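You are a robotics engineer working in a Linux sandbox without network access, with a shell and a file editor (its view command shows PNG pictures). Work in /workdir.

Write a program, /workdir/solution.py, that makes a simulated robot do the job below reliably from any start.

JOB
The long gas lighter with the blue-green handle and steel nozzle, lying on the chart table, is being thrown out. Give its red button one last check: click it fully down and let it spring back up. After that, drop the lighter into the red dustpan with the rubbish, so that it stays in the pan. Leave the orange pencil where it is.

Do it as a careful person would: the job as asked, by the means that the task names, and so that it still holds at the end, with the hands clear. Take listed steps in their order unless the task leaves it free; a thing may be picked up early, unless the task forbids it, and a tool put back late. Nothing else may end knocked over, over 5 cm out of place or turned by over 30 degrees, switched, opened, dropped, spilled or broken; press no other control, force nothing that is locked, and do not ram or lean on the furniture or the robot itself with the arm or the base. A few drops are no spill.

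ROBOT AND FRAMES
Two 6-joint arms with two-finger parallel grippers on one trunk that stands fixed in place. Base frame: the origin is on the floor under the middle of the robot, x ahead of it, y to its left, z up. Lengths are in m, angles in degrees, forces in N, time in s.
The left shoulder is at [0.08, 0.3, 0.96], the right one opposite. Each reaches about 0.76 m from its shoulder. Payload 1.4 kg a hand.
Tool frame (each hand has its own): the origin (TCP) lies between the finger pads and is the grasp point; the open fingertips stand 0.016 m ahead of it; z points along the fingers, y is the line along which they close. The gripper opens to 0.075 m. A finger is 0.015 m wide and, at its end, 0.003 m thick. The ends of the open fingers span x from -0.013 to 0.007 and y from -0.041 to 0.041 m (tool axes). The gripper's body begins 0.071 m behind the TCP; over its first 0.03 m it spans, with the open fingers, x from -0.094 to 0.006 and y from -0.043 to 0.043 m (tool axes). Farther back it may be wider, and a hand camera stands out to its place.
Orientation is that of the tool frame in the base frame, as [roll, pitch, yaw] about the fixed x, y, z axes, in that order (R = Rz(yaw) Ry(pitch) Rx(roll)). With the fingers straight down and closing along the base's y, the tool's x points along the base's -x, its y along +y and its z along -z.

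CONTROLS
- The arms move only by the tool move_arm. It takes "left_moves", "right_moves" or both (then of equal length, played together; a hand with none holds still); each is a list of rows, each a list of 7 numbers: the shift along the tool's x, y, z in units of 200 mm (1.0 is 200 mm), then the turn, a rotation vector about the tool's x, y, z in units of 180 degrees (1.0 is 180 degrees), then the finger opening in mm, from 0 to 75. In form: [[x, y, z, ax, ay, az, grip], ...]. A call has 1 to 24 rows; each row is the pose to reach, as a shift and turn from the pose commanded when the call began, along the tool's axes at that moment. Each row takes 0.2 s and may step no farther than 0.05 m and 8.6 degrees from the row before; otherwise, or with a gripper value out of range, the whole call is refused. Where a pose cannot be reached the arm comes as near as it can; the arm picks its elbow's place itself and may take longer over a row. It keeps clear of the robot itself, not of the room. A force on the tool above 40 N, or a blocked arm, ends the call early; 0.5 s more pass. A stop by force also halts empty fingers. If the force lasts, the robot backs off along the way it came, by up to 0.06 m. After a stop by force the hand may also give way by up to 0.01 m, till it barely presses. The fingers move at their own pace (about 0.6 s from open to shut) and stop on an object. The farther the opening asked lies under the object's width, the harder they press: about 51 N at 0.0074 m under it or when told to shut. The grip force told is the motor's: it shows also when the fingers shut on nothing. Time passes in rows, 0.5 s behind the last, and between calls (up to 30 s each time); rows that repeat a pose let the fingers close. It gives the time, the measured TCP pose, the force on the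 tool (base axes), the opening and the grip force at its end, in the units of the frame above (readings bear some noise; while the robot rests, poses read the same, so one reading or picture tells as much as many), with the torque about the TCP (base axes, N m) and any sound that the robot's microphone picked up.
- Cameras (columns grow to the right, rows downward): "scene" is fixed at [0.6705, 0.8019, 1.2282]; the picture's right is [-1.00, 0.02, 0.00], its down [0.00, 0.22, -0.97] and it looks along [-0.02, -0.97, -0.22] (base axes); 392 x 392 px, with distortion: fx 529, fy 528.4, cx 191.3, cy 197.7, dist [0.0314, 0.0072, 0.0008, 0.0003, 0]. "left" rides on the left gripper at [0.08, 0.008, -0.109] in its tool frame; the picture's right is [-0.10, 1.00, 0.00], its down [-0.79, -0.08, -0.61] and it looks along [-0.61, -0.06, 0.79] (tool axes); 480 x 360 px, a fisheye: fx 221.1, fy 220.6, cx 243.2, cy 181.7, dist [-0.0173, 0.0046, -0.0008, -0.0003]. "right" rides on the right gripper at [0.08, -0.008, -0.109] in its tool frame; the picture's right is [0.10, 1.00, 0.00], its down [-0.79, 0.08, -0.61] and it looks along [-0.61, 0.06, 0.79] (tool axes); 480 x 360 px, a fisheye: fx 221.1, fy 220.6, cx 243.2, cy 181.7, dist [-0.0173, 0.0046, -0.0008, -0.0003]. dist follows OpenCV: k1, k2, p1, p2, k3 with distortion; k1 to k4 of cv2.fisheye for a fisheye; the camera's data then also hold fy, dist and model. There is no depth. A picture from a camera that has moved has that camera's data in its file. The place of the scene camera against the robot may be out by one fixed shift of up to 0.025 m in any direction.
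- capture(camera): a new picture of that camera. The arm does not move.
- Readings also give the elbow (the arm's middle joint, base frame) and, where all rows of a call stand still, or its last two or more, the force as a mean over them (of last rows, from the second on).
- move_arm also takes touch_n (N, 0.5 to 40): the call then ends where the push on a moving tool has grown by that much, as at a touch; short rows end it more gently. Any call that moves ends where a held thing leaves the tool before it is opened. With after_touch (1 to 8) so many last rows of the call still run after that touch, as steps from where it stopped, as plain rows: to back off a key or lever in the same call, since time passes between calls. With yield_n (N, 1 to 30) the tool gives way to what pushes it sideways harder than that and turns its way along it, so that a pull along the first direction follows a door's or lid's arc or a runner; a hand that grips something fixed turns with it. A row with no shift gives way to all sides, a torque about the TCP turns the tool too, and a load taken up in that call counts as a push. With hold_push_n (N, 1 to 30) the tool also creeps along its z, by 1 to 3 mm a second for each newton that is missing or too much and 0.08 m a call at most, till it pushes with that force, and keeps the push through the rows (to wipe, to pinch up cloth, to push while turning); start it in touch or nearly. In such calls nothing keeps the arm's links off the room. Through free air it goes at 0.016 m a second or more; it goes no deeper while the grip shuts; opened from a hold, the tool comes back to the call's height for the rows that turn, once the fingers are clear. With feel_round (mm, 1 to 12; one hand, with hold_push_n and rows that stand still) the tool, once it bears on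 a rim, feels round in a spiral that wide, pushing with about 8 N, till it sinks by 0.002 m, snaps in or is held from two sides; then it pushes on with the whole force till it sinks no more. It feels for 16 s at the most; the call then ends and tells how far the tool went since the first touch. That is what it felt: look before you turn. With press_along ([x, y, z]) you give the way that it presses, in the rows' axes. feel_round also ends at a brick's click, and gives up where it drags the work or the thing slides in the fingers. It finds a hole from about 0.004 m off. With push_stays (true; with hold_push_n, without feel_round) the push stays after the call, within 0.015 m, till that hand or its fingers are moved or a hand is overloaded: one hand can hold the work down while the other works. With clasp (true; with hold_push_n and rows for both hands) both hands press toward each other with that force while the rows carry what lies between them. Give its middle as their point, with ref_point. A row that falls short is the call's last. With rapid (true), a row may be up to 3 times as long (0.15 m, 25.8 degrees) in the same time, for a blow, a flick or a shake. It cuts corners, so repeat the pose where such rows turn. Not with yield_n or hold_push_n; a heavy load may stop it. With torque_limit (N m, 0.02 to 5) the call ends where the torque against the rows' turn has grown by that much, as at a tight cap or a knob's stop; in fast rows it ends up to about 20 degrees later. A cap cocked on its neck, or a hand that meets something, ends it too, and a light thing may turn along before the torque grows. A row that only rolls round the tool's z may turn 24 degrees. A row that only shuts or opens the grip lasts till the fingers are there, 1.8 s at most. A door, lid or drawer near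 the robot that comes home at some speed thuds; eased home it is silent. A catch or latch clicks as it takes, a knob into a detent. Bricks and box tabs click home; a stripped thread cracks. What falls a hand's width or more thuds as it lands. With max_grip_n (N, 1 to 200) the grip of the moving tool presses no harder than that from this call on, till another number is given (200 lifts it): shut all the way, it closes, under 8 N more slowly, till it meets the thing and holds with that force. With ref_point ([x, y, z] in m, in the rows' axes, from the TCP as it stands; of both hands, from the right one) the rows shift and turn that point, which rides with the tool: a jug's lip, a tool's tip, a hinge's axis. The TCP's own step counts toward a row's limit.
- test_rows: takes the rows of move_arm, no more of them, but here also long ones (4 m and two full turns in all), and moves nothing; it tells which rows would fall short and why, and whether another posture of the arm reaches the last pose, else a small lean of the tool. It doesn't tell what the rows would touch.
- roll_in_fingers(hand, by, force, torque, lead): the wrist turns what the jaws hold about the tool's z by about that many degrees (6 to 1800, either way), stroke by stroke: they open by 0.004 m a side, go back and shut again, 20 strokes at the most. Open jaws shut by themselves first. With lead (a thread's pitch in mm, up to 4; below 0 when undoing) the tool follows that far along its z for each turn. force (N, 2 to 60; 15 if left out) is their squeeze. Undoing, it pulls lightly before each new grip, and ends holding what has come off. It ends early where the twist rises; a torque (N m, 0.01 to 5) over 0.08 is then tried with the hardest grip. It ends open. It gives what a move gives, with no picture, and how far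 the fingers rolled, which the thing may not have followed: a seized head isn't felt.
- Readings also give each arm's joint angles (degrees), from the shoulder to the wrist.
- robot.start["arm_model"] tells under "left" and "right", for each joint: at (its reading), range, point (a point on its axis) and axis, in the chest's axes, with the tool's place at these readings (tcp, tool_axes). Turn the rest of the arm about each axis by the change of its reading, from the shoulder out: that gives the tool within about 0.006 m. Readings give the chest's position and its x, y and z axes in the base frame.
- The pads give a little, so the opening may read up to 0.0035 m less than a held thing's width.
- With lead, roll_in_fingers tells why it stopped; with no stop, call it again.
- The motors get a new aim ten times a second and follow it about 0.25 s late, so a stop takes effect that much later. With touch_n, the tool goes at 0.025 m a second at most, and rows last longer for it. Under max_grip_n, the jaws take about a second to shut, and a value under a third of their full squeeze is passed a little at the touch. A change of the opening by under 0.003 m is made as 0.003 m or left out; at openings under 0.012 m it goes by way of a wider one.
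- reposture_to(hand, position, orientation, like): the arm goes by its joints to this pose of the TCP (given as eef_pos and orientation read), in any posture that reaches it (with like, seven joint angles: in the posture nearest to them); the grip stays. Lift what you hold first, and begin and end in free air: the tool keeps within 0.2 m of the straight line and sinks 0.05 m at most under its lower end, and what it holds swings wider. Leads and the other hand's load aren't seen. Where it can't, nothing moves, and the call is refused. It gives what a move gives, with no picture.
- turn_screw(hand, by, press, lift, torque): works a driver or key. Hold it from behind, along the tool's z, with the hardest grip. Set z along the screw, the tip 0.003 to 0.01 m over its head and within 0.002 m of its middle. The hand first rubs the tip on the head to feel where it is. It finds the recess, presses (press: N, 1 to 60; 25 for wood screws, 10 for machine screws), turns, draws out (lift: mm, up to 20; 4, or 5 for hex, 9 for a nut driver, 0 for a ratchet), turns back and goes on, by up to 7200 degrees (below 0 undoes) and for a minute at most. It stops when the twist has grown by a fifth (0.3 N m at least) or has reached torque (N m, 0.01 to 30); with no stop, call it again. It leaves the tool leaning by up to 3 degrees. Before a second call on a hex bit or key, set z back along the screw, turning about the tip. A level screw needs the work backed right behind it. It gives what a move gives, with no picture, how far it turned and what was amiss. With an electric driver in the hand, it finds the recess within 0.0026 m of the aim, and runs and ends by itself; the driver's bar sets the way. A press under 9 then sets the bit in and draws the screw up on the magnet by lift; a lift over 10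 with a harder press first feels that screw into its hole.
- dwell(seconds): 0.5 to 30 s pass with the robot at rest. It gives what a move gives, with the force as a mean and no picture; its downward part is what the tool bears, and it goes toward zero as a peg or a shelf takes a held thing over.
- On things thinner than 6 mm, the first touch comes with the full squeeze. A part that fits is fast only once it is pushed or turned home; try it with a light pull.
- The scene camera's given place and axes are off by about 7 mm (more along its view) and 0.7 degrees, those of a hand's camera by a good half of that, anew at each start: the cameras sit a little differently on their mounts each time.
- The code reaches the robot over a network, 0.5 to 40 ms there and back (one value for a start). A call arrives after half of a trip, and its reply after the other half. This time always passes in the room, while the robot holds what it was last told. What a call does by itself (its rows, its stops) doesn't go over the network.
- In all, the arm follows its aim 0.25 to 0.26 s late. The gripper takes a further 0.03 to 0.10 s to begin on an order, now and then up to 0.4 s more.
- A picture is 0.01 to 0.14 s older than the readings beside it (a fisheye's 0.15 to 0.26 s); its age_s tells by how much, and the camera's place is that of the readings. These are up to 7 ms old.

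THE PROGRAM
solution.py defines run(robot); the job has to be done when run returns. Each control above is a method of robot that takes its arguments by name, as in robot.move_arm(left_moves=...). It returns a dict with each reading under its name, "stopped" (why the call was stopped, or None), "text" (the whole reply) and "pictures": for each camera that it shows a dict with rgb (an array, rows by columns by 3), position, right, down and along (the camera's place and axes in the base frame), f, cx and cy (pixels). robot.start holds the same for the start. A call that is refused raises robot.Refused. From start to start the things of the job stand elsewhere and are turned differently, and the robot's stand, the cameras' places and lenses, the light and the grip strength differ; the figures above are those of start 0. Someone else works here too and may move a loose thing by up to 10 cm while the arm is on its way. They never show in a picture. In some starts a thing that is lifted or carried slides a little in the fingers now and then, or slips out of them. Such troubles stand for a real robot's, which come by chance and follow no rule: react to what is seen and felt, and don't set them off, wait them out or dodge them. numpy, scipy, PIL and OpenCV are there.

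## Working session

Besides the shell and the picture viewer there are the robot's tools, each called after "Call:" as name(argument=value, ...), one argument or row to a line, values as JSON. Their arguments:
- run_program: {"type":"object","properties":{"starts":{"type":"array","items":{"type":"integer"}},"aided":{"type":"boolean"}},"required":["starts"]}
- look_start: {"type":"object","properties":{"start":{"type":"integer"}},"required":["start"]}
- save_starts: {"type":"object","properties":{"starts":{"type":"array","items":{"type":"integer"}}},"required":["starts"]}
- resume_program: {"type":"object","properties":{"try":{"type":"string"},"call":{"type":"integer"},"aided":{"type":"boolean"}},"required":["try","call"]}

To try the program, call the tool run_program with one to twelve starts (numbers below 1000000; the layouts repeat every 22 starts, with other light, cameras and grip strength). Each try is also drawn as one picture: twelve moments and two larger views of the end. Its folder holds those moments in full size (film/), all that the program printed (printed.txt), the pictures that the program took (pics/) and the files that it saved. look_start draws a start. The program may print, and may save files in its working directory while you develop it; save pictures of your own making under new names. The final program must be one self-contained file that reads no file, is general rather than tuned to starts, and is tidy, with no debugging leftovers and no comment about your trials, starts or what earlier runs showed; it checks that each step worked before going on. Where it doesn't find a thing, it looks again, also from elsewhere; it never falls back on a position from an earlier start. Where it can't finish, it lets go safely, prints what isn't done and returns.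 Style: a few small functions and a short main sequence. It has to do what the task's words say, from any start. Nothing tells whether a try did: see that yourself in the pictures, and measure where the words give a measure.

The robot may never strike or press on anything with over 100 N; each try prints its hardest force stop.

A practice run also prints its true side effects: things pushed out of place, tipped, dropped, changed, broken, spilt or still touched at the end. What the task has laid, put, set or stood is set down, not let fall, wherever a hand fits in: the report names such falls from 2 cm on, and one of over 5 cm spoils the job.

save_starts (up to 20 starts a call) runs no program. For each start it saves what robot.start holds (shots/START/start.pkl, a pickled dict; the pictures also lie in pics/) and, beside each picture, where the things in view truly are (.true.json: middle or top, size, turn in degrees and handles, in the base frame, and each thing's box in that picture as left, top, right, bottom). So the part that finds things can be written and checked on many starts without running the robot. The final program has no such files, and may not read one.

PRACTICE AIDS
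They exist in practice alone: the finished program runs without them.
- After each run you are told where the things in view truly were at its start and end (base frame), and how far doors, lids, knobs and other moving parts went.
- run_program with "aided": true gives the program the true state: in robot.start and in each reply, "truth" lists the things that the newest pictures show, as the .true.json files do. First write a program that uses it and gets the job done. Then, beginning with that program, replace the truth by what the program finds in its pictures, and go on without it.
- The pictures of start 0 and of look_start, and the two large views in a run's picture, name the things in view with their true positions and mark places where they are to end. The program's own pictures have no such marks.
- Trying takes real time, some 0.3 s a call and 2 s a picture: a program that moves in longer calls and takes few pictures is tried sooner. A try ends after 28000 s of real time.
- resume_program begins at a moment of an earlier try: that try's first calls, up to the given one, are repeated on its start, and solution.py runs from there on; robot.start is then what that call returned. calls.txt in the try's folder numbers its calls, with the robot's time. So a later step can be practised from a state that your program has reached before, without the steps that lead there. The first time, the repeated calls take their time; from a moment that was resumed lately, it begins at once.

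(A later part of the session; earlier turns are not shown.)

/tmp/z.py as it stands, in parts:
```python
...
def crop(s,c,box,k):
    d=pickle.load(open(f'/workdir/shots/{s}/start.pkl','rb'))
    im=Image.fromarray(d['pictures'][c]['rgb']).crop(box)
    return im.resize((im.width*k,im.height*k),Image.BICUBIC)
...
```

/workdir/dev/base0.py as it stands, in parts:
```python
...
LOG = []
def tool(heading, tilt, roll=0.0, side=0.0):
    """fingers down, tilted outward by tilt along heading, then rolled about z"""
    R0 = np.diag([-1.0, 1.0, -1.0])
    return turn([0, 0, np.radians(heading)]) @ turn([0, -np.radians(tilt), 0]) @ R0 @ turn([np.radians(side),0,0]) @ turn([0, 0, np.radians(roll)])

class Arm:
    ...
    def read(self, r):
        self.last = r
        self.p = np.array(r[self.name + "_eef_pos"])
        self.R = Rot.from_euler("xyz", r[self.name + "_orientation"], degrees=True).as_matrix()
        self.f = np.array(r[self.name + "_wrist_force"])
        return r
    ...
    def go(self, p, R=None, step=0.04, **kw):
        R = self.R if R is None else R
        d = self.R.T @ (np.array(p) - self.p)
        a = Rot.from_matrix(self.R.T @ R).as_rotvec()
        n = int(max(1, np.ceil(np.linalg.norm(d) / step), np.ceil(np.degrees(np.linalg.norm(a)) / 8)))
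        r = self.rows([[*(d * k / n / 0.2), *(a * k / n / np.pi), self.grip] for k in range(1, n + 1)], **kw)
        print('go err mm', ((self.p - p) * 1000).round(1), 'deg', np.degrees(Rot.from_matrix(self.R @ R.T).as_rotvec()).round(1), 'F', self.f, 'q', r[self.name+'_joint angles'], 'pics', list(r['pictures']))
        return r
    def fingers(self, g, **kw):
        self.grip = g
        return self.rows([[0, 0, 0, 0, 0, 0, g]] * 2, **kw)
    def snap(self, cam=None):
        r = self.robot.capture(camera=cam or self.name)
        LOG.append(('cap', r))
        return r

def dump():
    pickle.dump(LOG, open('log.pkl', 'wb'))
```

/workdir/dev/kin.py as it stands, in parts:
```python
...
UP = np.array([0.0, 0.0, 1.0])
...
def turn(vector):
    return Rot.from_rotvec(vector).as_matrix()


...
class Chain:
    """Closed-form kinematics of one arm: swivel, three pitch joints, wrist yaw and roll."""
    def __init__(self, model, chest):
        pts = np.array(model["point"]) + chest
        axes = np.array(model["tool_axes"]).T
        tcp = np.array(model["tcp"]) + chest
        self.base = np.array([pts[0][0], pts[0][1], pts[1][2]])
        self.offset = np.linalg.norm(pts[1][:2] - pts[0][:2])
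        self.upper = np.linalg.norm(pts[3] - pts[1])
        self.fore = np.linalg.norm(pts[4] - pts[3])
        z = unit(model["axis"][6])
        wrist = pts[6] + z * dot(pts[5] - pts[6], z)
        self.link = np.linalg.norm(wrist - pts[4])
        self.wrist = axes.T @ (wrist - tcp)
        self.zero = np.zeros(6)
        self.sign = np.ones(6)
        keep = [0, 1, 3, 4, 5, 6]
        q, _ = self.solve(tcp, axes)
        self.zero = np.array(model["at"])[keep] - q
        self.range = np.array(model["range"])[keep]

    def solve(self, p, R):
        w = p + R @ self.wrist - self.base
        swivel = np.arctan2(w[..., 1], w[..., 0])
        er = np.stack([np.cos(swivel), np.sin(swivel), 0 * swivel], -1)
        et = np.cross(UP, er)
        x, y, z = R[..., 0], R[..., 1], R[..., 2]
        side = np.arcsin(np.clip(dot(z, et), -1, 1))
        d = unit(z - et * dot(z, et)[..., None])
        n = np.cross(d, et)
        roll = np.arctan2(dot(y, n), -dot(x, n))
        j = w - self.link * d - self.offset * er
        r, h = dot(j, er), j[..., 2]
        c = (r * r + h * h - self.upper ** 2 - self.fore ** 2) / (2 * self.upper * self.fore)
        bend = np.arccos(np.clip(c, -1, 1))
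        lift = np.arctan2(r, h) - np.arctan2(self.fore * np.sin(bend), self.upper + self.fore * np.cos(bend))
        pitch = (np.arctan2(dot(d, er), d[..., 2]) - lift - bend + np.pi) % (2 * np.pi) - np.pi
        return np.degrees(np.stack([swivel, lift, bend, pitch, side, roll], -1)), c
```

View /tmp/s.png

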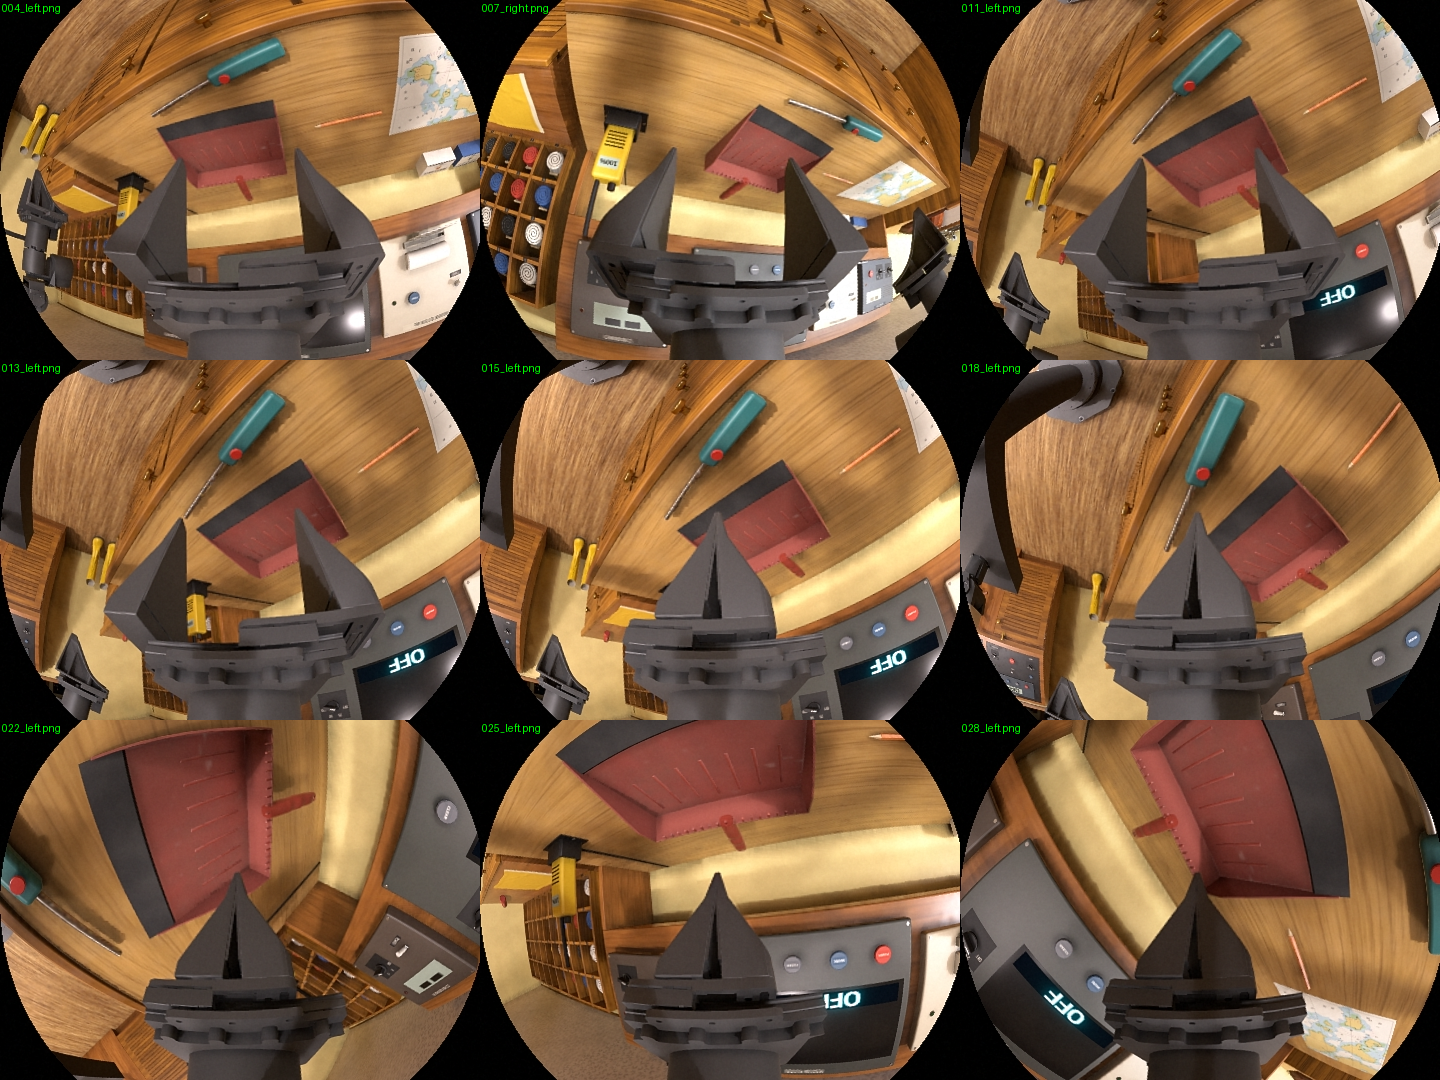

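View /workdir/runs/003_start0/film.png

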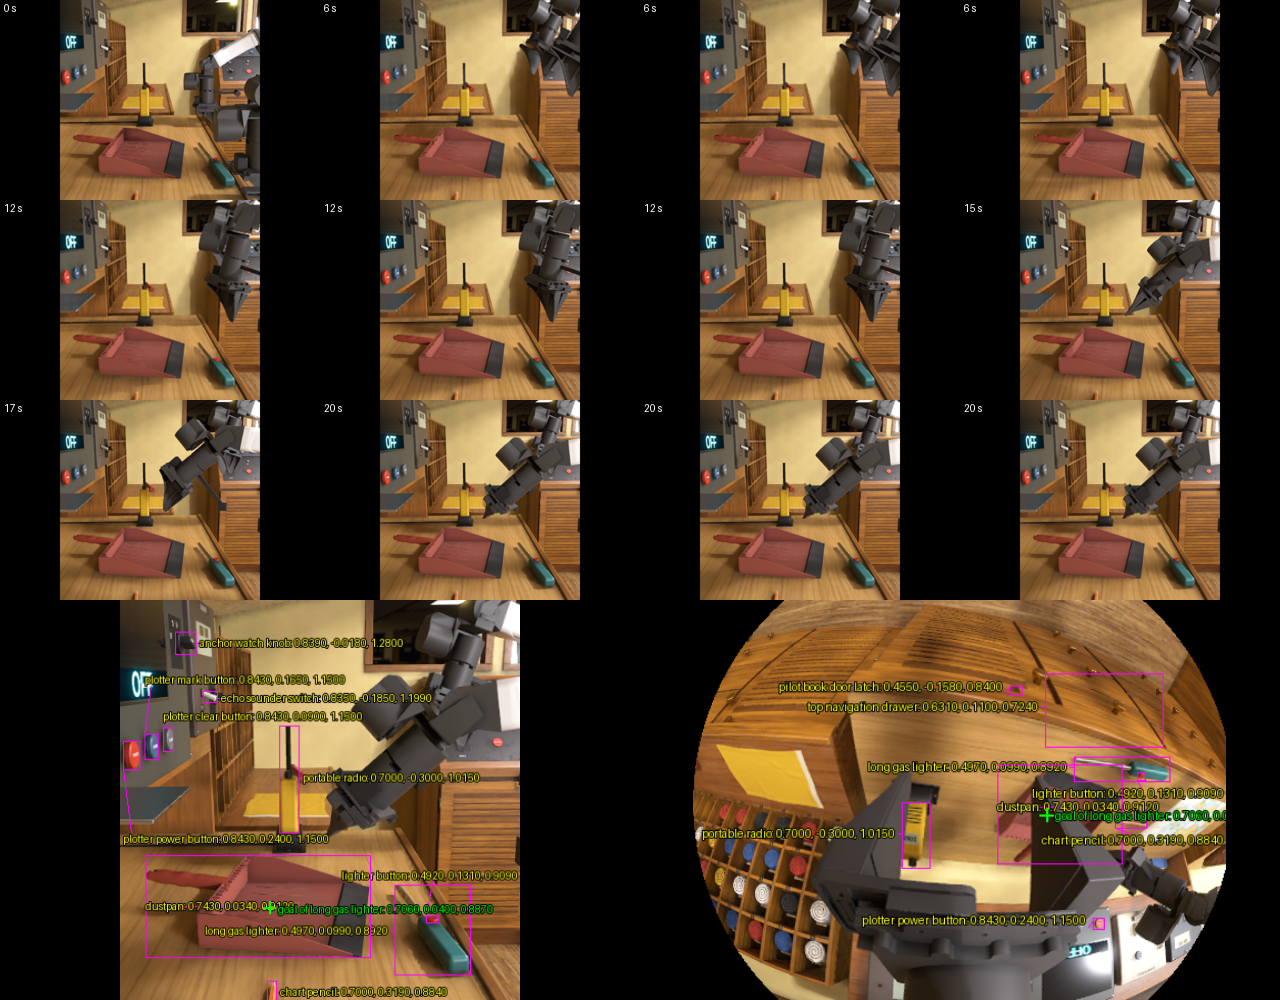

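```bash
cd /workdir/runs/003_start0; cat > /workdir/dev/zoom.py <<'E'
import sys
from PIL import Image, ImageDraw
def zoom(f,box,k,grid=20):
    im=(Image.open(f) if isinstance(f,str) else Image.fromarray(f)).convert('RGB').crop(box)
    im=im.resize((im.width*k,im.height*k),Image.BICUBIC)
    d=ImageDraw.Draw(im)
    if grid:
      for x in range((box[0]//grid+1)*grid,box[2],grid):
        X=(x-box[0]+.5)*k; d.line([X,0,X,8],fill=(0,255,0)); d.text((X+2,8),str(x),fill=(0,255,0))
      for y in range((box[1]//grid+1)*grid,box[3],grid):
        Y=(y-box[1]+.5)*k; d.line([0,Y,8,Y],fill=(0,255,0)); d.text((10,Y-4),str(y),fill=(0,255,0))
    return im
E
python3 - <<'E'
import sys; sys.path.insert(0,'/workdir/dev')
from zoom import *
W=Image.new('RGB',(1700,1000))
W.paste(zoom('pics/022_left.png',(60,0,330,240),4),(0,0))
W.paste(zoom('pics/018_left.png',(190,20,310,200),5),(1090,0))
W.save('/tmp/z.png')
E
```

```text
(no output)
```

View /tmp/z.png

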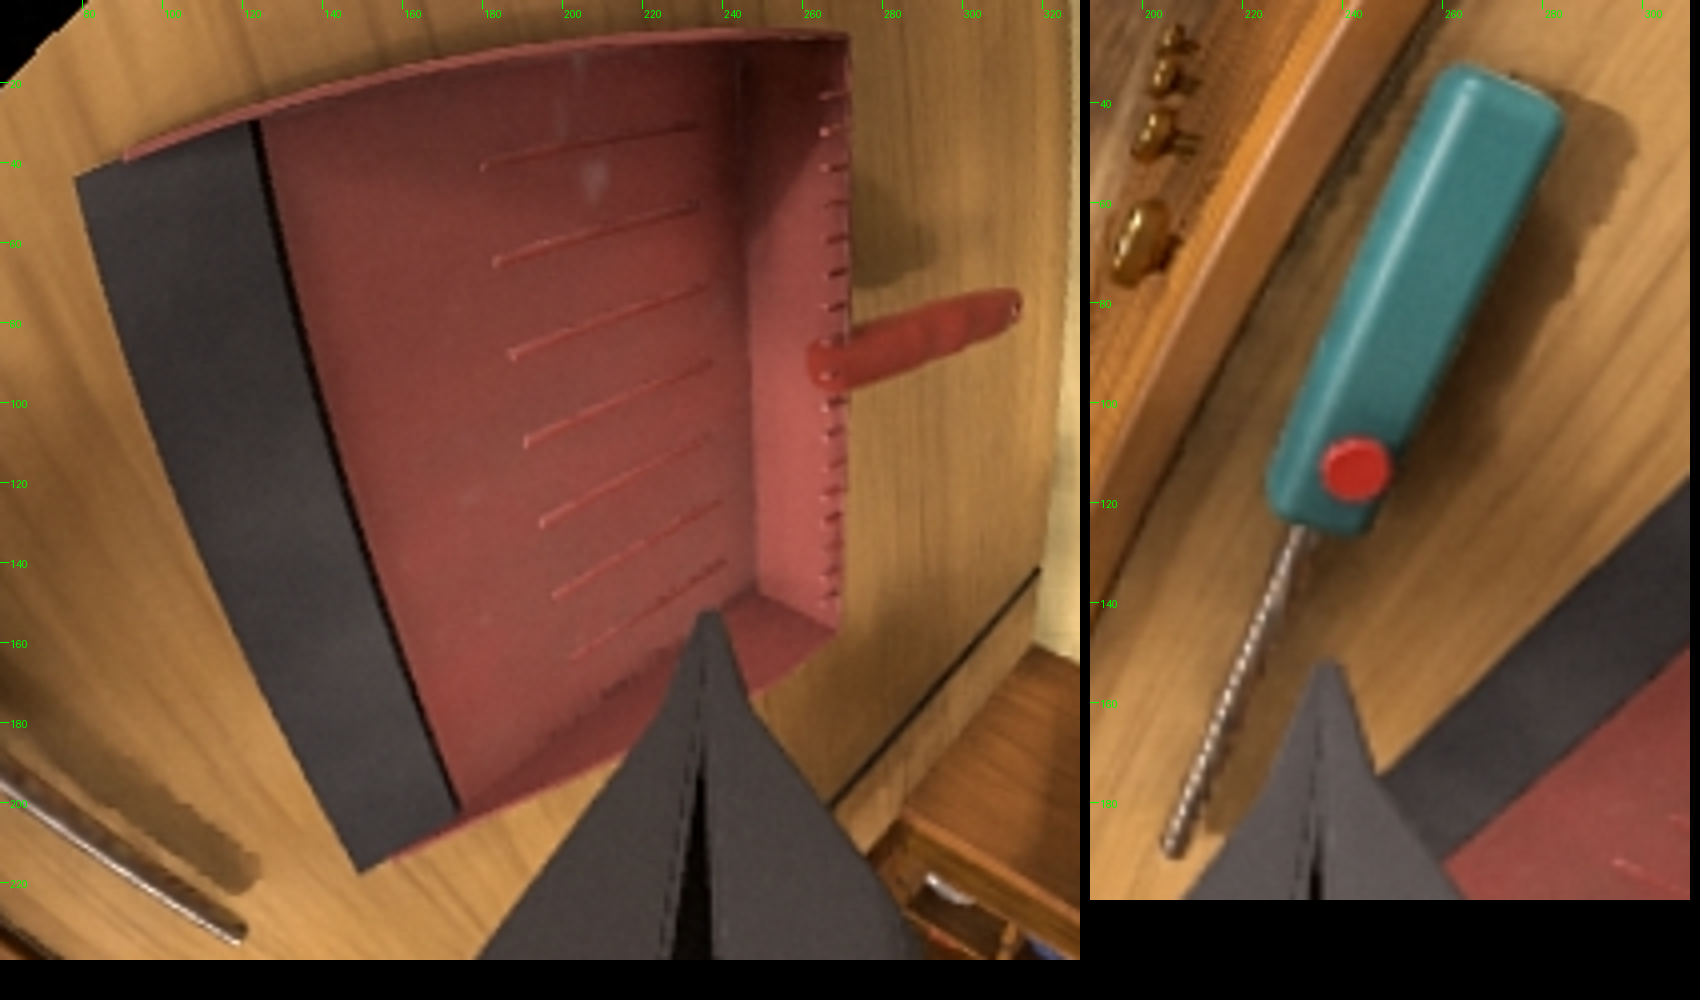

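```bash
cd /workdir/dev; cat > cam.py <<'E'
class View:
    """A picture with its camera: rays from pixels and pixels from points."""

    def __init__(self, picture):
        self.rgb = np.ascontiguousarray(picture["rgb"])
        self.p = np.array(picture["position"], float)
        axes = np.array([picture["right"], picture["down"], picture["along"]], float).T
        self.R = Rot.from_matrix(axes).as_matrix()
        self.f = np.array([picture["f"], picture.get("fy", picture["f"])])
        self.c = np.array([picture["cx"], picture["cy"]])
        self.k = np.array(picture.get("dist", np.zeros(5)), float)
        self.fisheye = picture.get("model") == "fisheye"

    def pixels(self, points):
        v = (points - self.p) @ self.R
        r = np.maximum(np.hypot(v[..., 0], v[..., 1]), 1e-9)
        if self.fisheye:
            t = np.arctan2(r, v[..., 2])
            s = t * np.polyval([*self.k[3::-1], 1], np.minimum(t * t, 2.5))
        else:
            t = r / np.maximum(v[..., 2], 1e-6)
            s = t * np.polyval([self.k[1], self.k[0], 1], np.minimum(t * t, 1.0))
        return v[..., :2] * (s / r)[..., None] * self.f + self.c

    def rays(self, pixels):
        d = (np.asarray(pixels, float) - self.c) / self.f
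        s = np.maximum(np.linalg.norm(d, axis=-1), 1e-9)
        poly = [*self.k[3::-1], 1] if self.fisheye else [self.k[1], self.k[0], 1]
        t = s
        for _ in range(5):
            t = s / np.polyval(poly, t * t)
        t = t if self.fisheye else np.arctan(t)
        return np.concatenate([d * (np.sin(t) / s)[..., None], np.cos(t)[..., None]], -1) @ self.R.T

    def on_level(self, pixels, z):
        rays = self.rays(pixels)
        return self.p + rays * ((z - self.p[2]) / np.minimum(rays[..., 2], -1e-3))[..., None]
E
cat > ba.py <<'E'
exec(open('kin.py').read()); exec(open('cam.py').read())
import json,pickle
from PIL import Image
from scipy.optimize import least_squares
np.set_printoptions(precision=4,suppress=True,linewidth=160)
def load(f):
    d=json.load(open(f+'.json')); d['rgb']=np.array(Image.open(f+'.png').convert('RGB')); return View(d)
v1=load('../runs/003_start0/pics/022_left'); v2=View(pickle.load(open('../shots/0/start.pkl','rb'))['pictures']['scene'])
def P(x):
    wl,xl,wl2,zl,xb,hb,xk,zh=x
    d={}
    for s,n in [(1,'R'),(-1,'L')]:
        d['lip'+n]=[.1715,s*wl,0.001]; d['lb'+n]=[xl,s*wl2,zl]; d['bt'+n]=[xb,s*.1225,hb]; d['bb'+n]=[xb,s*.1225,0]; d['k'+n]=[xk,s*.1225,hb]; d['fl'+n]=[xb+.0025,s*.12,.002]
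    d['h']=[-.1715,0,zh]
    return d
o1={'lipL':(74,179),'lipR':(358,874),'lbL':(250,120),'lbR':(458,812),'btL':(850,33),'btR':(838,635),'flR':(758,593),'h':(1022,303)}
o1={k:np.array(v)/4-.5+[60,0] for k,v in o1.items()}
o2={'lipR':(937,205),'lipL':(908,478),'lbR':(835,188),'lbL':(778,432),'btR':(457,84),'btL':(263,312),'bbL':(270,441),'kR':(565,87),'kL':(405,316),'flR':(460,181),'h':(64,157)}
o2={k:np.array(v)/4-.5+[10,230] for k,v in o2.items()}
Rp=turn([0,0,np.radians(171)]); c=np.array([.743,.034,.88])
base=[(v.p.copy(),v.R.copy()) for v in (v1,v2)]
def res(x):
    d=P(x[:8]); out=[]
    for i,(v,o) in enumerate([(v1,o1),(v2,o2)]):
        e=x[8+6*i:14+6*i]; v.p=base[i][0]+e[:3]; v.R=turn(e[3:])@base[i][1]
        for k,u in o.items(): out+=list(v.pixels(Rp@np.array(d[k])+c)-u)
    return np.array(out)
r=least_squares(res,[.1225,.13,.12,.006,-.05,.055,0,.055]+[0]*12)
print(r.x[:8]); print(r.fun.round(1))
for i in range(2): print(r.x[8+6*i:11+6*i],np.degrees(r.x[11+6*i:14+6*i]))
E
python3 ba.py; python3 - <<'E'
import pickle
L=pickle.load(open('/workdir/runs/003_start0/log.pkl','rb'))
for k,r in L[:6]:
    print(k,[ (t['name'],t['centre'],t.get('box')) for t in r['truth']][:3] if r.get('truth') else r.get('truth'))
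E
```

```text
[ 0.1211  0.1286  0.118   0.0101 -0.0442  0.0473  0.005   0.0518]
[-0.6 -0.4 -0.3 -0.5  0.6  0.8  0.3  0.3 -0.  -0.6  0.4 -0.1 -0.  -0.  -0.4  0.6 -0.1  0.2 -0.3 -0.7  0.9 -1.  -0.2  1.2 -0.5  0.1  0.2 -0.6  0.1 -0.3 -0.5
  0.4  0.4  0.3  0.5  0.3 -0.3 -0.1]
[ 0.0014 -0.0042  0.0056] [1.1005 1.9143 1.5772]
[-0.0077  0.0131 -0.0068] [-0.5583 -0.1722  0.1112]
start [('lighter button', [0.492, 0.131, 0.909], None), ('long gas lighter', [0.497, 0.099, 0.892], None), ('dustpan', [0.743, 0.034, 0.912], None)]
move [('lighter button', [0.492, 0.131, 0.909], None), ('long gas lighter', [0.497, 0.099, 0.892], None), ('dustpan', [0.743, 0.034, 0.912], None)]
move [('lighter button', [0.492, 0.131, 0.909], None), ('long gas lighter', [0.497, 0.099, 0.892], None), ('dustpan', [0.743, 0.034, 0.912], None)]
move [('lighter button', [0.492, 0.131, 0.909], None), ('long gas lighter', [0.497, 0.099, 0.892], None), ('dustpan', [0.743, 0.034, 0.912], None)]
cap [('lighter button', [0.492, 0.131, 0.909], None), ('long gas lighter', [0.497, 0.099, 0.892], None), ('dustpan', [0.743, 0.034, 0.912], None)]
move [('lighter button', [0.492, 0.131, 0.909], None), ('long gas lighter', [0.497, 0.099, 0.892], None), ('dustpan', [0.743, 0.034, 0.912], None)]
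```

```bash
cd /workdir/dev; cat > util.py <<'E'
import json,pickle,glob,cv2,sys,os
from PIL import Image, ImageDraw
import numpy as np
np.set_printoptions(precision=4,suppress=True,linewidth=170)
def pic(f):
    f=f.replace('.png','')
    d=json.load(open(f+'.json')); d['rgb']=np.array(Image.open(f+'.png').convert('RGB')); return d
def start(s): return pickle.load(open(f'/workdir/shots/{s}/start.pkl','rb'))
def truth(s):
    T={}
    for k in (s%22,s%22+22):
      for c in ['scene','left','right']:
        f=f'/workdir/shots/{k}/pics/000_{c}.true.json'
        if os.path.exists(f):
          for t in json.load(open(f))['things']: T.setdefault(t['name'],t)
    return T
def grid(ims,cols,out):
    ims=[Image.fromarray(i) if isinstance(i,np.ndarray) else i for i in ims]
    w=max(i.width for i in ims);h=max(i.height for i in ims)
    W=Image.new('RGB',(cols*w,((len(ims)+cols-1)//cols)*h))
    for i,im in enumerate(ims): W.paste(im,((i%cols)*w,(i//cols)*h))
    W.save(out)
E
cat > col.py <<'E'
exec(open('kin.py').read()); exec(open('cam.py').read()); from util import *
# colour statistics at true places in the start pictures (blob-snapped)
rows=[]
for s in range(40):
    d=start(s); T=truth(s)
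    for c in ['scene','left','right']:
        im=d['pictures'][c]['rgb'].astype(float)
        tj={t['name']:t for t in json.load(open(f'/workdir/shots/{s}/pics/000_{c}.true.json'))['things']}
        out=[s,c]
        hsv=cv2.cvtColor(im.astype(np.float32)/255,cv2.COLOR_RGB2HSV)
        for n,lo,hi in [('long gas lighter',100,230),('dustpan',-25,16),('dustpan',20,50)]:
            b=tj.get(n,{}).get('box')
            if not b: continue
            sub=hsv[max(b[1],0):b[3],max(b[0],0):b[2]].reshape(-1,3).copy()
            sub[:,0]=np.where(sub[:,0]>300,sub[:,0]-360,sub[:,0])
            m=(sub[:,0]>lo)&(sub[:,0]<hi)&(sub[:,1]>.25)&(sub[:,2]>.08)
            if m.sum()>60: out.append((n[:3],np.percentile(sub[m,0],[10,50,90]).round().astype(int).tolist(),(np.percentile(sub[m,1],[10,50,90])*100).astype(int).tolist(),(np.percentile(sub[m,2],[10,50,90])*100).astype(int).tolist()))
        if c=='left':
            g=np.median(im[225:255,140:170].reshape(-1,3),0); out.append(g.tolist())
        if c!='right' and s<24: print(*out)
E
python3 col.py
```

```text
0 scene ('lon', [133, 175, 180], [29, 38, 43], [18, 38, 47]) ('dus', [6, 9, 12], [51, 56, 65], [42, 53, 60]) ('dus', [28, 32, 34], [55, 60, 74], [34, 60, 81])
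0 left ('lon', [171, 177, 180], [32, 40, 45], [29, 34, 42]) ('dus', [6, 7, 10], [50, 56, 63], [36, 51, 62]) ('dus', [26, 30, 40], [40, 56, 75], [32, 56, 93]) [71.0, 63.0, 61.0]
1 scene ('lon', [124, 157, 162], [27, 31, 36], [20, 38, 45]) ('dus', [10, 12, 14], [55, 60, 71], [36, 52, 58]) ('dus', [25, 32, 35], [55, 64, 87], [18, 55, 78])
1 left ('lon', [129, 156, 163], [26, 35, 42], [18, 33, 44]) ('dus', [10, 11, 13], [56, 61, 66], [46, 68, 79]) ('dus', [26, 30, 38], [30, 59, 77], [31, 63, 94]) [91.0, 79.0, 71.0]
2 scene ('lon', [133, 152, 160], [26, 31, 36], [24, 32, 38]) ('dus', [10, 12, 14], [53, 59, 72], [33, 54, 63]) ('dus', [25, 32, 37], [55, 65, 95], [21, 54, 75])
2 left ('lon', [152, 160, 164], [30, 39, 42], [26, 33, 41]) ('dus', [10, 12, 13], [55, 58, 68], [36, 59, 70]) ('dus', [28, 34, 44], [42, 59, 75], [33, 62, 90]) [100.0, 95.0, 88.0]
3 scene ('lon', [135, 149, 155], [25, 31, 36], [21, 24, 35]) ('dus', [9, 12, 15], [62, 74, 95], [12, 21, 30]) ('dus', [26, 31, 34], [35, 65, 95], [14, 45, 61])
3 left ('lon', [155, 165, 168], [27, 31, 34], [31, 35, 40]) [36.0, 27.0, 20.0]
4 scene ('lon', [110, 152, 162], [27, 30, 33], [15, 25, 30]) ('dus', [10, 12, 15], [52, 61, 75], [29, 46, 55]) ('dus', [22, 29, 31], [53, 62, 73], [20, 40, 64])
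4 left ('lon', [153, 167, 171], [28, 41, 44], [24, 27, 30]) ('dus', [9, 11, 13], [56, 60, 70], [39, 47, 61]) ('dus', [28, 32, 35], [54, 61, 75], [33, 51, 67]) [81.0, 76.0, 72.0]
5 scene ('lon', [165, 172, 175], [34, 42, 45], [30, 37, 44]) ('dus', [9, 10, 13], [56, 61, 81], [20, 45, 63]) ('dus', [26, 31, 33], [30, 63, 67], [16, 59, 71])
5 left ('lon', [159, 170, 174], [29, 38, 42], [27, 34, 41]) ('dus', [9, 10, 13], [43, 58, 61], [46, 53, 57]) ('dus', [22, 29, 31], [60, 63, 64], [50, 53, 57]) [81.0, 76.0, 72.0]
6 scene ('lon', [129, 167, 175], [28, 33, 39], [18, 32, 42]) ('dus', [8, 9, 12], [49, 54, 77], [20, 43, 50]) ('dus', [32, 35, 37], [51, 56, 79], [43, 60, 72])
6 left ('lon', [166, 174, 179], [31, 41, 47], [30, 40, 53]) ('dus', [9, 10, 14], [50, 52, 65], [54, 81, 88]) ('dus', [29, 34, 43], [41, 55, 72], [41, 71, 92]) [89.0, 87.0, 87.0]
7 scene ('lon', [113, 150, 158], [26, 30, 37], [14, 30, 39]) ('dus', [10, 12, 14], [59, 64, 90], [15, 33, 41]) ('dus', [26, 31, 34], [39, 64, 96], [10, 47, 59])
7 left ('lon', [159, 168, 170], [31, 39, 43], [37, 49, 66]) ('dus', [10, 12, 14], [58, 61, 72], [48, 62, 76]) ('dus', [28, 31, 39], [49, 63, 74], [40, 68, 85]) [108.0, 100.0, 92.5]
8 scene ('lon', [142, 159, 166], [28, 36, 40], [20, 28, 41]) ('dus', [10, 11, 14], [56, 59, 68], [23, 44, 49]) ('dus', [28, 32, 35], [42, 61, 69], [13, 22, 67])
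8 left ('dus', [9, 10, 13], [52, 56, 64], [52, 68, 85]) ('dus', [27, 31, 36], [52, 61, 73], [45, 70, 87]) [110.0, 102.5, 98.0]
9 scene ('lon', [131, 148, 153], [25, 29, 33], [24, 32, 36]) ('dus', [9, 11, 15], [62, 69, 95], [18, 41, 54]) ('dus', [23, 28, 31], [45, 69, 93], [16, 46, 70])
9 left ('lon', [155, 162, 166], [32, 39, 42], [25, 30, 36]) ('dus', [8, 10, 15], [57, 61, 71], [29, 40, 49]) ('dus', [27, 32, 38], [51, 63, 77], [27, 51, 67]) [83.0, 77.0, 73.0]
10 scene ('lon', [112, 153, 164], [28, 33, 37], [15, 23, 38]) ('dus', [9, 11, 14], [49, 54, 64], [27, 46, 51]) ('dus', [22, 32, 39], [45, 60, 84], [13, 47, 59])
10 left ('dus', [9, 10, 12], [56, 59, 69], [40, 63, 81]) ('dus', [26, 30, 39], [43, 62, 74], [41, 66, 95]) [83.0, 76.0, 73.0]
11 scene ('lon', [153, 160, 165], [30, 36, 39], [25, 30, 40]) ('dus', [11, 14, 15], [60, 70, 74], [32, 37, 49]) ('dus', [22, 30, 32], [55, 63, 73], [30, 55, 67])
11 left ('dus', [9, 11, 15], [55, 58, 69], [36, 64, 70]) ('dus', [28, 32, 42], [42, 59, 74], [36, 61, 83]) [95.0, 91.0, 88.0]
12 scene ('dus', [10, 12, 14], [58, 63, 84], [23, 41, 54]) ('dus', [27, 32, 42], [52, 67, 96], [10, 43, 79])
12 left ('lon', [155, 167, 171], [32, 43, 48], [30, 37, 49]) ('dus', [11, 13, 15], [59, 64, 75], [40, 50, 69]) ('dus', [28, 32, 35], [55, 64, 75], [40, 69, 78]) [74.0, 71.5, 65.0]
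13 scene ('lon', [156, 167, 172], [26, 30, 34], [27, 40, 46]) ('dus', [8, 10, 13], [50, 55, 80], [21, 46, 54]) ('dus', [28, 32, 36], [50, 58, 95], [26, 64, 76])
13 left ('lon', [152, 172, 178], [30, 40, 45], [20, 32, 45]) ('dus', [7, 10, 14], [53, 58, 71], [31, 51, 61]) ('dus', [27, 32, 40], [43, 58, 75], [29, 47, 69]) [79.0, 75.0, 74.0]
14 scene ('lon', [143, 165, 172], [31, 38, 42], [21, 35, 45]) ('dus', [11, 12, 15], [54, 58, 70], [32, 48, 56]) ('dus', [22, 31, 34], [34, 60, 74], [19, 39, 57])
14 left ('lon', [156, 169, 172], [34, 45, 53], [21, 26, 34]) ('dus', [10, 12, 14], [58, 61, 73], [33, 43, 55]) ('dus', [29, 33, 38], [50, 63, 77], [24, 42, 54]) [53.0, 51.0, 46.0]
15 scene ('lon', [160, 170, 174], [27, 33, 37], [38, 47, 57]) ('dus', [8, 10, 13], [48, 56, 67], [35, 52, 63]) ('dus', [24, 33, 36], [48, 59, 86], [19, 60, 83])
15 left ('lon', [157, 171, 176], [29, 36, 41], [20, 34, 41]) ('dus', [7, 8, 10], [49, 53, 60], [42, 60, 66]) ('dus', [27, 31, 40], [41, 60, 78], [33, 60, 90]) [107.0, 102.0, 101.0]
16 scene ('lon', [112, 141, 159], [26, 30, 37], [18, 25, 37]) ('dus', [12, 13, 15], [58, 66, 80], [23, 43, 73]) ('dus', [25, 30, 32], [42, 62, 69], [17, 63, 81])
16 left ('dus', [10, 11, 12], [56, 58, 60], [47, 59, 62]) ('dus', [27, 31, 32], [62, 64, 73], [36, 60, 66]) [83.0, 74.0, 67.0]
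17 scene ('lon', [162, 171, 175], [31, 40, 44], [25, 31, 36]) ('dus', [7, 11, 14], [49, 56, 83], [18, 44, 56]) ('dus', [27, 32, 35], [51, 58, 65], [26, 58, 68])
17 left ('dus', [7, 9, 13], [46, 55, 62], [43, 53, 68]) ('dus', [28, 31, 39], [45, 60, 74], [42, 62, 83]) [72.0, 67.0, 65.0]
18 scene ('lon', [140, 156, 162], [29, 36, 41], [23, 29, 37]) ('dus', [11, 13, 15], [59, 62, 72], [38, 48, 57]) ('dus', [24, 31, 32], [46, 65, 71], [16, 56, 69])
18 left ('lon', [146, 155, 162], [28, 34, 38], [32, 37, 50]) ('dus', [11, 13, 15], [58, 62, 74], [47, 59, 77]) ('dus', [27, 31, 39], [49, 64, 80], [40, 61, 84]) [79.0, 74.0, 68.0]
19 scene ('lon', [155, 168, 173], [26, 29, 32], [30, 41, 50]) ('dus', [8, 9, 13], [52, 57, 80], [23, 56, 69]) ('dus', [26, 31, 34], [41, 58, 95], [12, 58, 90])
19 left ('lon', [157, 169, 172], [30, 39, 43], [28, 35, 46]) ('dus', [9, 11, 14], [59, 63, 73], [37, 50, 69]) ('dus', [26, 31, 34], [52, 61, 78], [31, 52, 73]) [95.0, 87.0, 82.0]
20 scene ('lon', [138, 146, 150], [26, 28, 31], [26, 32, 37]) ('dus', [10, 11, 12], [57, 61, 87], [26, 60, 65]) ('dus', [27, 31, 37], [56, 66, 97], [25, 63, 84])
20 left ('dus', [9, 12, 15], [56, 61, 71], [40, 52, 57]) ('dus', [28, 32, 38], [51, 64, 76], [35, 58, 78]) [69.0, 65.0, 60.0]
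21 scene ('lon', [102, 122, 140], [26, 30, 36], [12, 15, 21]) ('dus', [10, 11, 14], [51, 57, 70], [27, 46, 60]) ('dus', [25, 32, 38], [52, 72, 97], [20, 40, 61])
21 left ('lon', [147, 163, 173], [29, 34, 41], [25, 34, 44]) ('dus', [8, 10, 12], [54, 59, 70], [36, 56, 71]) ('dus', [27, 33, 42], [42, 59, 75], [36, 71, 94]) [104.0, 96.0, 90.0]
22 scene ('lon', [158, 165, 171], [29, 38, 43], [31, 37, 45]) ('dus', [9, 11, 14], [49, 60, 72], [38, 52, 58]) ('dus', [27, 31, 32], [45, 63, 67], [37, 61, 71])
22 left ('lon', [159, 168, 175], [33, 41, 47], [27, 32, 40]) ('dus', [8, 10, 12], [55, 59, 64], [37, 46, 56]) ('dus', [27, 31, 41], [42, 59, 75], [23, 49, 83]) [86.0, 78.5, 74.0]
23 scene ('dus', [10, 12, 14], [59, 70, 79], [29, 39, 50]) ('dus', [25, 30, 33], [60, 66, 95], [19, 53, 68])
23 left ('lon', [146, 161, 165], [27, 35, 42], [12, 30, 47]) ('dus', [9, 10, 12], [55, 60, 66], [33, 50, 59]) ('dus', [27, 30, 41], [39, 61, 77], [23, 47, 80]) [62.0, 57.0, 53.0]
```

```bash
cd /workdir/dev; cat > /tmp/t.py <<'E'
import sys; sys.path.insert(0,'/workdir/dev')
from util import *; from zoom import zoom
ims=[]
for s in range(8):
    d=start(s)
    for c in ['left','right']:
        ims.append(zoom(d['pictures'][c]['rgb'],(160,135,330,200),4))
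    print(s,[ (d['pictures'][c]['f'],d['pictures'][c]['cx'],d['pictures'][c]['cy'],d['pictures'][c]['dist'].tolist()) for c in ['left','right']])
grid(ims[:10],2,'/tmp/z.png')
E
python3 /tmp/t.py
```

```text
0 [(221.1, 243.2, 181.7, [-0.0173, 0.0046, -0.0008, -0.0003]), (221.1, 243.2, 181.7, [-0.0173, 0.0046, -0.0008, -0.0003])]
1 [(221.1, 243.2, 181.7, [-0.0173, 0.0046, -0.0008, -0.0003]), (221.1, 243.2, 181.7, [-0.0173, 0.0046, -0.0008, -0.0003])]
2 [(221.1, 243.2, 181.7, [-0.0173, 0.0046, -0.0008, -0.0003]), (221.1, 243.2, 181.7, [-0.0173, 0.0046, -0.0008, -0.0003])]
3 [(221.1, 243.2, 181.7, [-0.0173, 0.0046, -0.0008, -0.0003]), (221.1, 243.2, 181.7, [-0.0173, 0.0046, -0.0008, -0.0003])]
4 [(221.1, 243.2, 181.7, [-0.0173, 0.0046, -0.0008, -0.0003]), (221.1, 243.2, 181.7, [-0.0173, 0.0046, -0.0008, -0.0003])]
5 [(221.1, 243.2, 181.7, [-0.0173, 0.0046, -0.0008, -0.0003]), (221.1, 243.2, 181.7, [-0.0173, 0.0046, -0.0008, -0.0003])]
6 [(221.1, 243.2, 181.7, [-0.0173, 0.0046, -0.0008, -0.0003]), (221.1, 243.2, 181.7, [-0.0173, 0.0046, -0.0008, -0.0003])]
7 [(221.1, 243.2, 181.7, [-0.0173, 0.0046, -0.0008, -0.0003]), (221.1, 243.2, 181.7, [-0.0173, 0.0046, -0.0008, -0.0003])]
```

View /tmp/z.png

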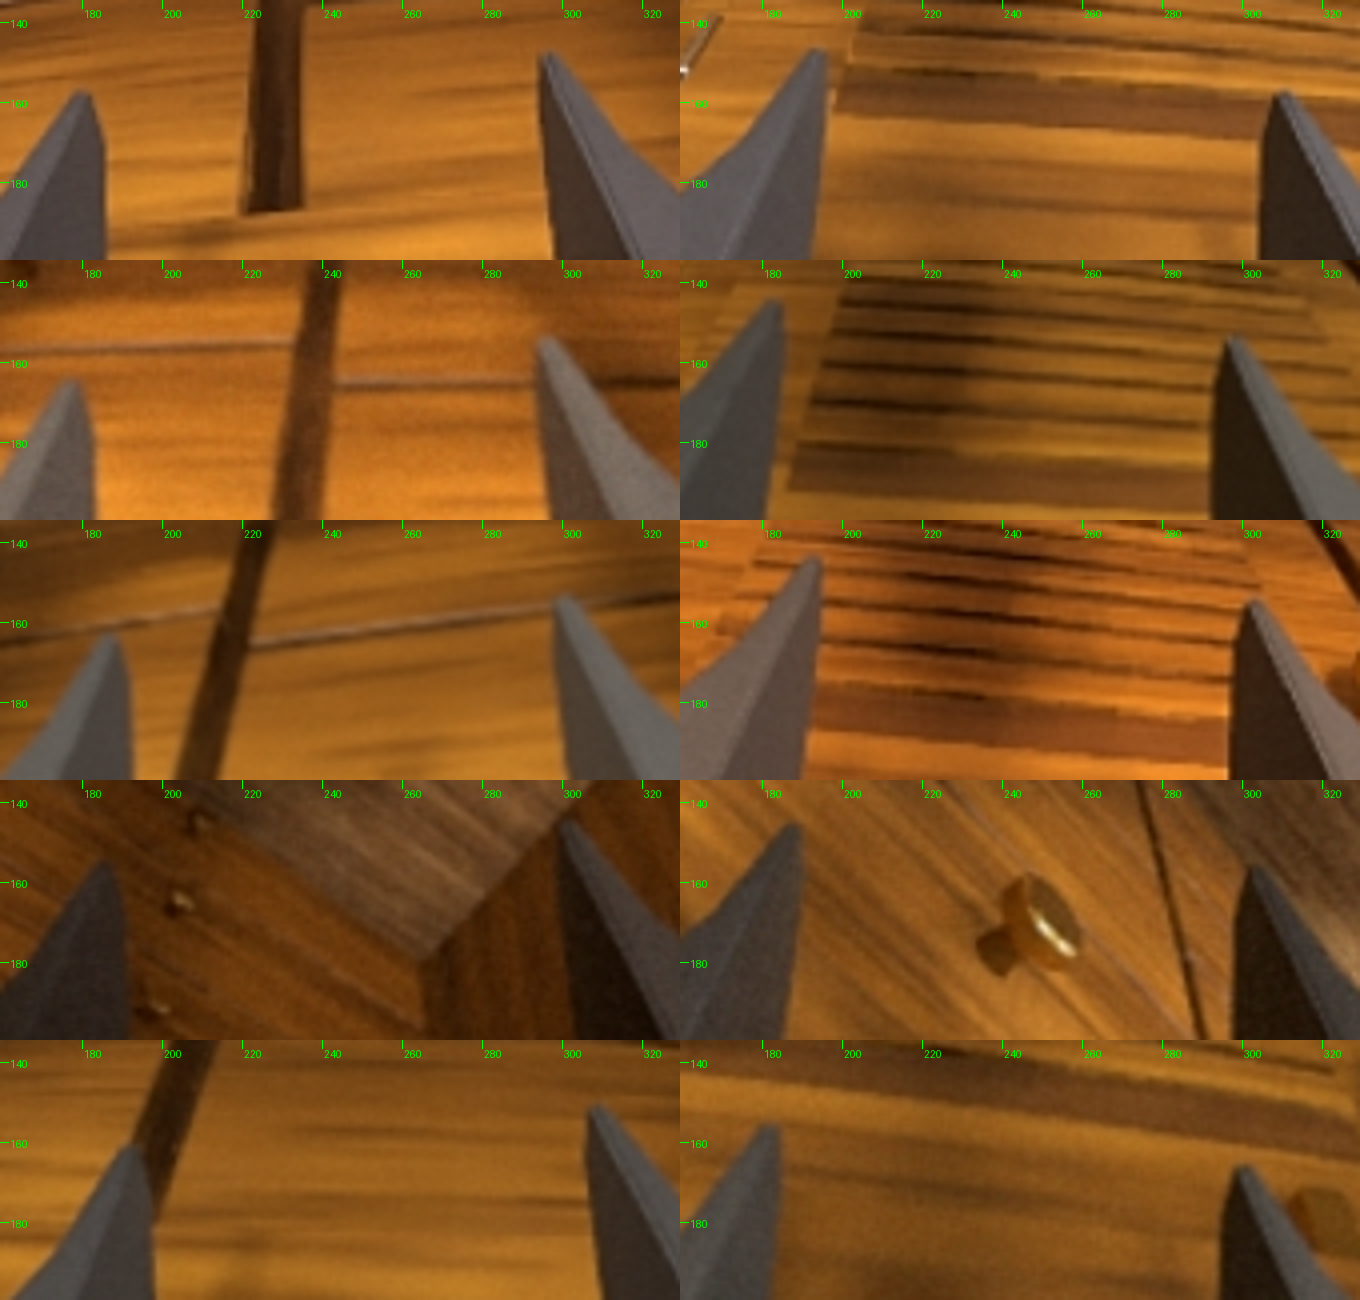

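```bash
cd /workdir/dev && python3 - <<'E'
s=open('kin.py').read()
s=s[:s.index("        self.zero = np.zeros(6)")]+'''        self.limits = np.array([[-120, 120], [-80, 110], [0, 158], [-72, 101], [-87, 87], [-118, 118]])

'''+s[s.index("    def solve"):]
s+='''
    def pose(self, q):
        swivel, lift, bend, pitch, side, roll = np.radians(q)
        er = np.array([np.cos(swivel), np.sin(swivel), 0.0])
        et = np.cross(UP, er)
        a, b, d = (np.sin(t) * er + np.cos(t) * UP for t in np.cumsum([lift, bend, pitch]))
        z = np.cos(side) * d + np.sin(side) * et
        x = turn(z * roll) @ np.cross(et, d)
        R = np.stack([x, np.cross(z, x), z], -1)
        w = self.base + self.offset * er + self.upper * a + self.fore * b + self.link * d
        return w - R @ self.wrist, R
'''
open('kin.py','w').write(s)
b=open('base0.py').read()
b=b.replace('''    def fingers(''','''    def swing(self, p, R, **kw):
        q0, q1 = self.chain.solve(self.p, self.R)[0], self.chain.solve(np.array(p), R)[0]
        n = int(np.abs(q1 - q0).max() / 8) + 1
        while True:
            P = [self.chain.pose(q0 + (q1 - q0) * k / n) for k in range(n + 1)]
            if all(np.linalg.norm(a[0] - b[0]) < .04 and Rot.from_matrix(a[1].T @ b[1]).magnitude() < np.radians(8) for a, b in zip(P, P[1:])): break
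            n += 1
        for i in range(0, n, 24):
            p0, R0 = P[i]
            r = self.rows([[*(R0.T @ (a - p0) / .2), *(Rot.from_matrix(R0.T @ b).as_rotvec() / np.pi), self.grip] for a, b in P[i + 1:i + 25]], **kw)
        print('swing err mm', ((self.p - p) * 1000).round(1), 'deg', np.degrees(Rot.from_matrix(self.R @ R.T).as_rotvec()).round(1), 'F', self.f, 'q', r[self.name+'_joint angles'], [v for k, v in r.items() if 'out of reach' in k])
    def fingers(''').replace("LOG.append(('cap', r))","LOG.append(('cap', r, self.last))")
open('base0.py','w').write(b)
E
cat > e2.py <<'E'
def run(robot):
    LOG.append(('start', robot.start))
    L = Arm(robot, 'left'); Rr = Arm(robot, 'right')
    L.go(L.p + [0, 0, 0.10]); Rr.go(Rr.p + [0, 0, 0.10])
    L.swing([0.42, 0.3, 1.12], tool(0, 35)); L.snap()
    for g in (50, 28, 0):
        L.fingers(g); L.snap()
    for roll in (0, 45, 90, -45, -90):
        R = tool(20, 80, roll)
        L.swing(np.array([0.68, 0.52, 1.16]), R); L.snap('scene')
    for roll in (-90, 0):
        L.swing(np.array([0.70, 0.15, 1.10]), tool(-12, 70, roll)); L.snap('scene')
    L.fingers(75); L.swing(np.array([0.70, 0.15, 1.10]), tool(-12, 70, 90)); L.snap('scene')
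    for p, R in [([0.45, 0.2, 1.1], tool(-15, 30, 0)), ([0.5, 0.15, 1.05], tool(-20, 30, 60)), ([0.5, 0.15, 1.05], tool(-20, 30, -60)),
                 ([0.5, 0.15, 1.05], tool(-20, 30, -110)), ([0.5, 0.15, 1.05], tool(-20, 30, 110)), ([0.45, 0.12, 0.99], tool(-25, 10, 0)), ([0.45, 0.12, 0.99], tool(-25, 10, 60)),
                 ([0.45, 0.12, 0.99], tool(-25, 10, -60)), ([0.6, 0.1, 1.05], tool(-20, 45, 100)), ([0.6, 0.1, 1.05], tool(-20, 45, -100))]:
        L.swing(np.array(p), R); L.snap()
    L.swing([0.36, 0.35, 1.1], tool(10, 30))
    for p, R in [([0.45, -0.1, 1.1], tool(25, 30, 0)), ([0.5, -0.05, 1.05], tool(30, 30, 60)), ([0.5, -0.05, 1.05], tool(30, 30, -60)),
                 ([0.5, -0.05, 1.05], tool(30, 30, -110)), ([0.5, -0.05, 1.05], tool(30, 30, 110)), ([0.6, 0.0, 1.05], tool(30, 50, 100)), ([0.6, 0.0, 1.05], tool(30, 50, -100))]:
        Rr.swing(np.array(p), R); Rr.snap()
    dump()
E
cat kin.py base0.py > /tmp/chk.py; cat >> /tmp/chk.py <<'E'
d=pickle.load(open('/workdir/shots/0/start.pkl','rb')); c=Chain(d['arm_model']['left'],np.array(d['chest position']))
for p,R in [([0.68, 0.52, 1.16],tool(20,80,45)),([0.68, 0.52, 1.16],tool(20,80,-90)),([0.70, 0.15, 1.10], tool(-12, 70, 90)),([0.45, 0.12, 0.99], tool(-25, 10, 60)),([0.5, 0.15, 1.05], tool(-20, 30, 110)),([0.6, 0.1, 1.05], tool(-20, 45, 100)),([0.42, 0.3, 1.12], tool(0, 35))]:
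    q,k=c.solve(np.array(p),R); pp,RR=c.pose(q); print(q.round(1),round(k,3),np.abs(pp-p).max(),np.abs(RR-R).max())
E
python3 /tmp/chk.py; cat kin.py base0.py e2.py > ../solution.py
```

```text
[15.8 38.5 36.4 25.1  4.1 44.3] 0.805 1.1102230246251565e-16 3.3306690738754696e-16
[ 24.5  35.1  49.1  15.8  -4.4 -89.2] 0.655 1.1102230246251565e-16 5.551115123125783e-16
[-18.6  38.1  48.6  23.4   6.2  87.7] 0.661 2.7755575615628914e-17 3.3306690738754696e-16
[-29.9  32.9  46.   91.1   0.9  55.1] 0.695 2.220446049250313e-16 5.273559366969494e-16
[-24.9  13.8  68.4  67.8   2.5 105.7] 0.368 2.7755575615628914e-17 1.3877787807814457e-16
[-25.9  30.   54.1  51.    4.1  95.8] 0.586 2.220446049250313e-16 2.220446049250313e-16
[-0.   3.3 58.7 82.9  0.  -0. ] 0.519 1.1102230246251565e-16 4.440892098500626e-16
```

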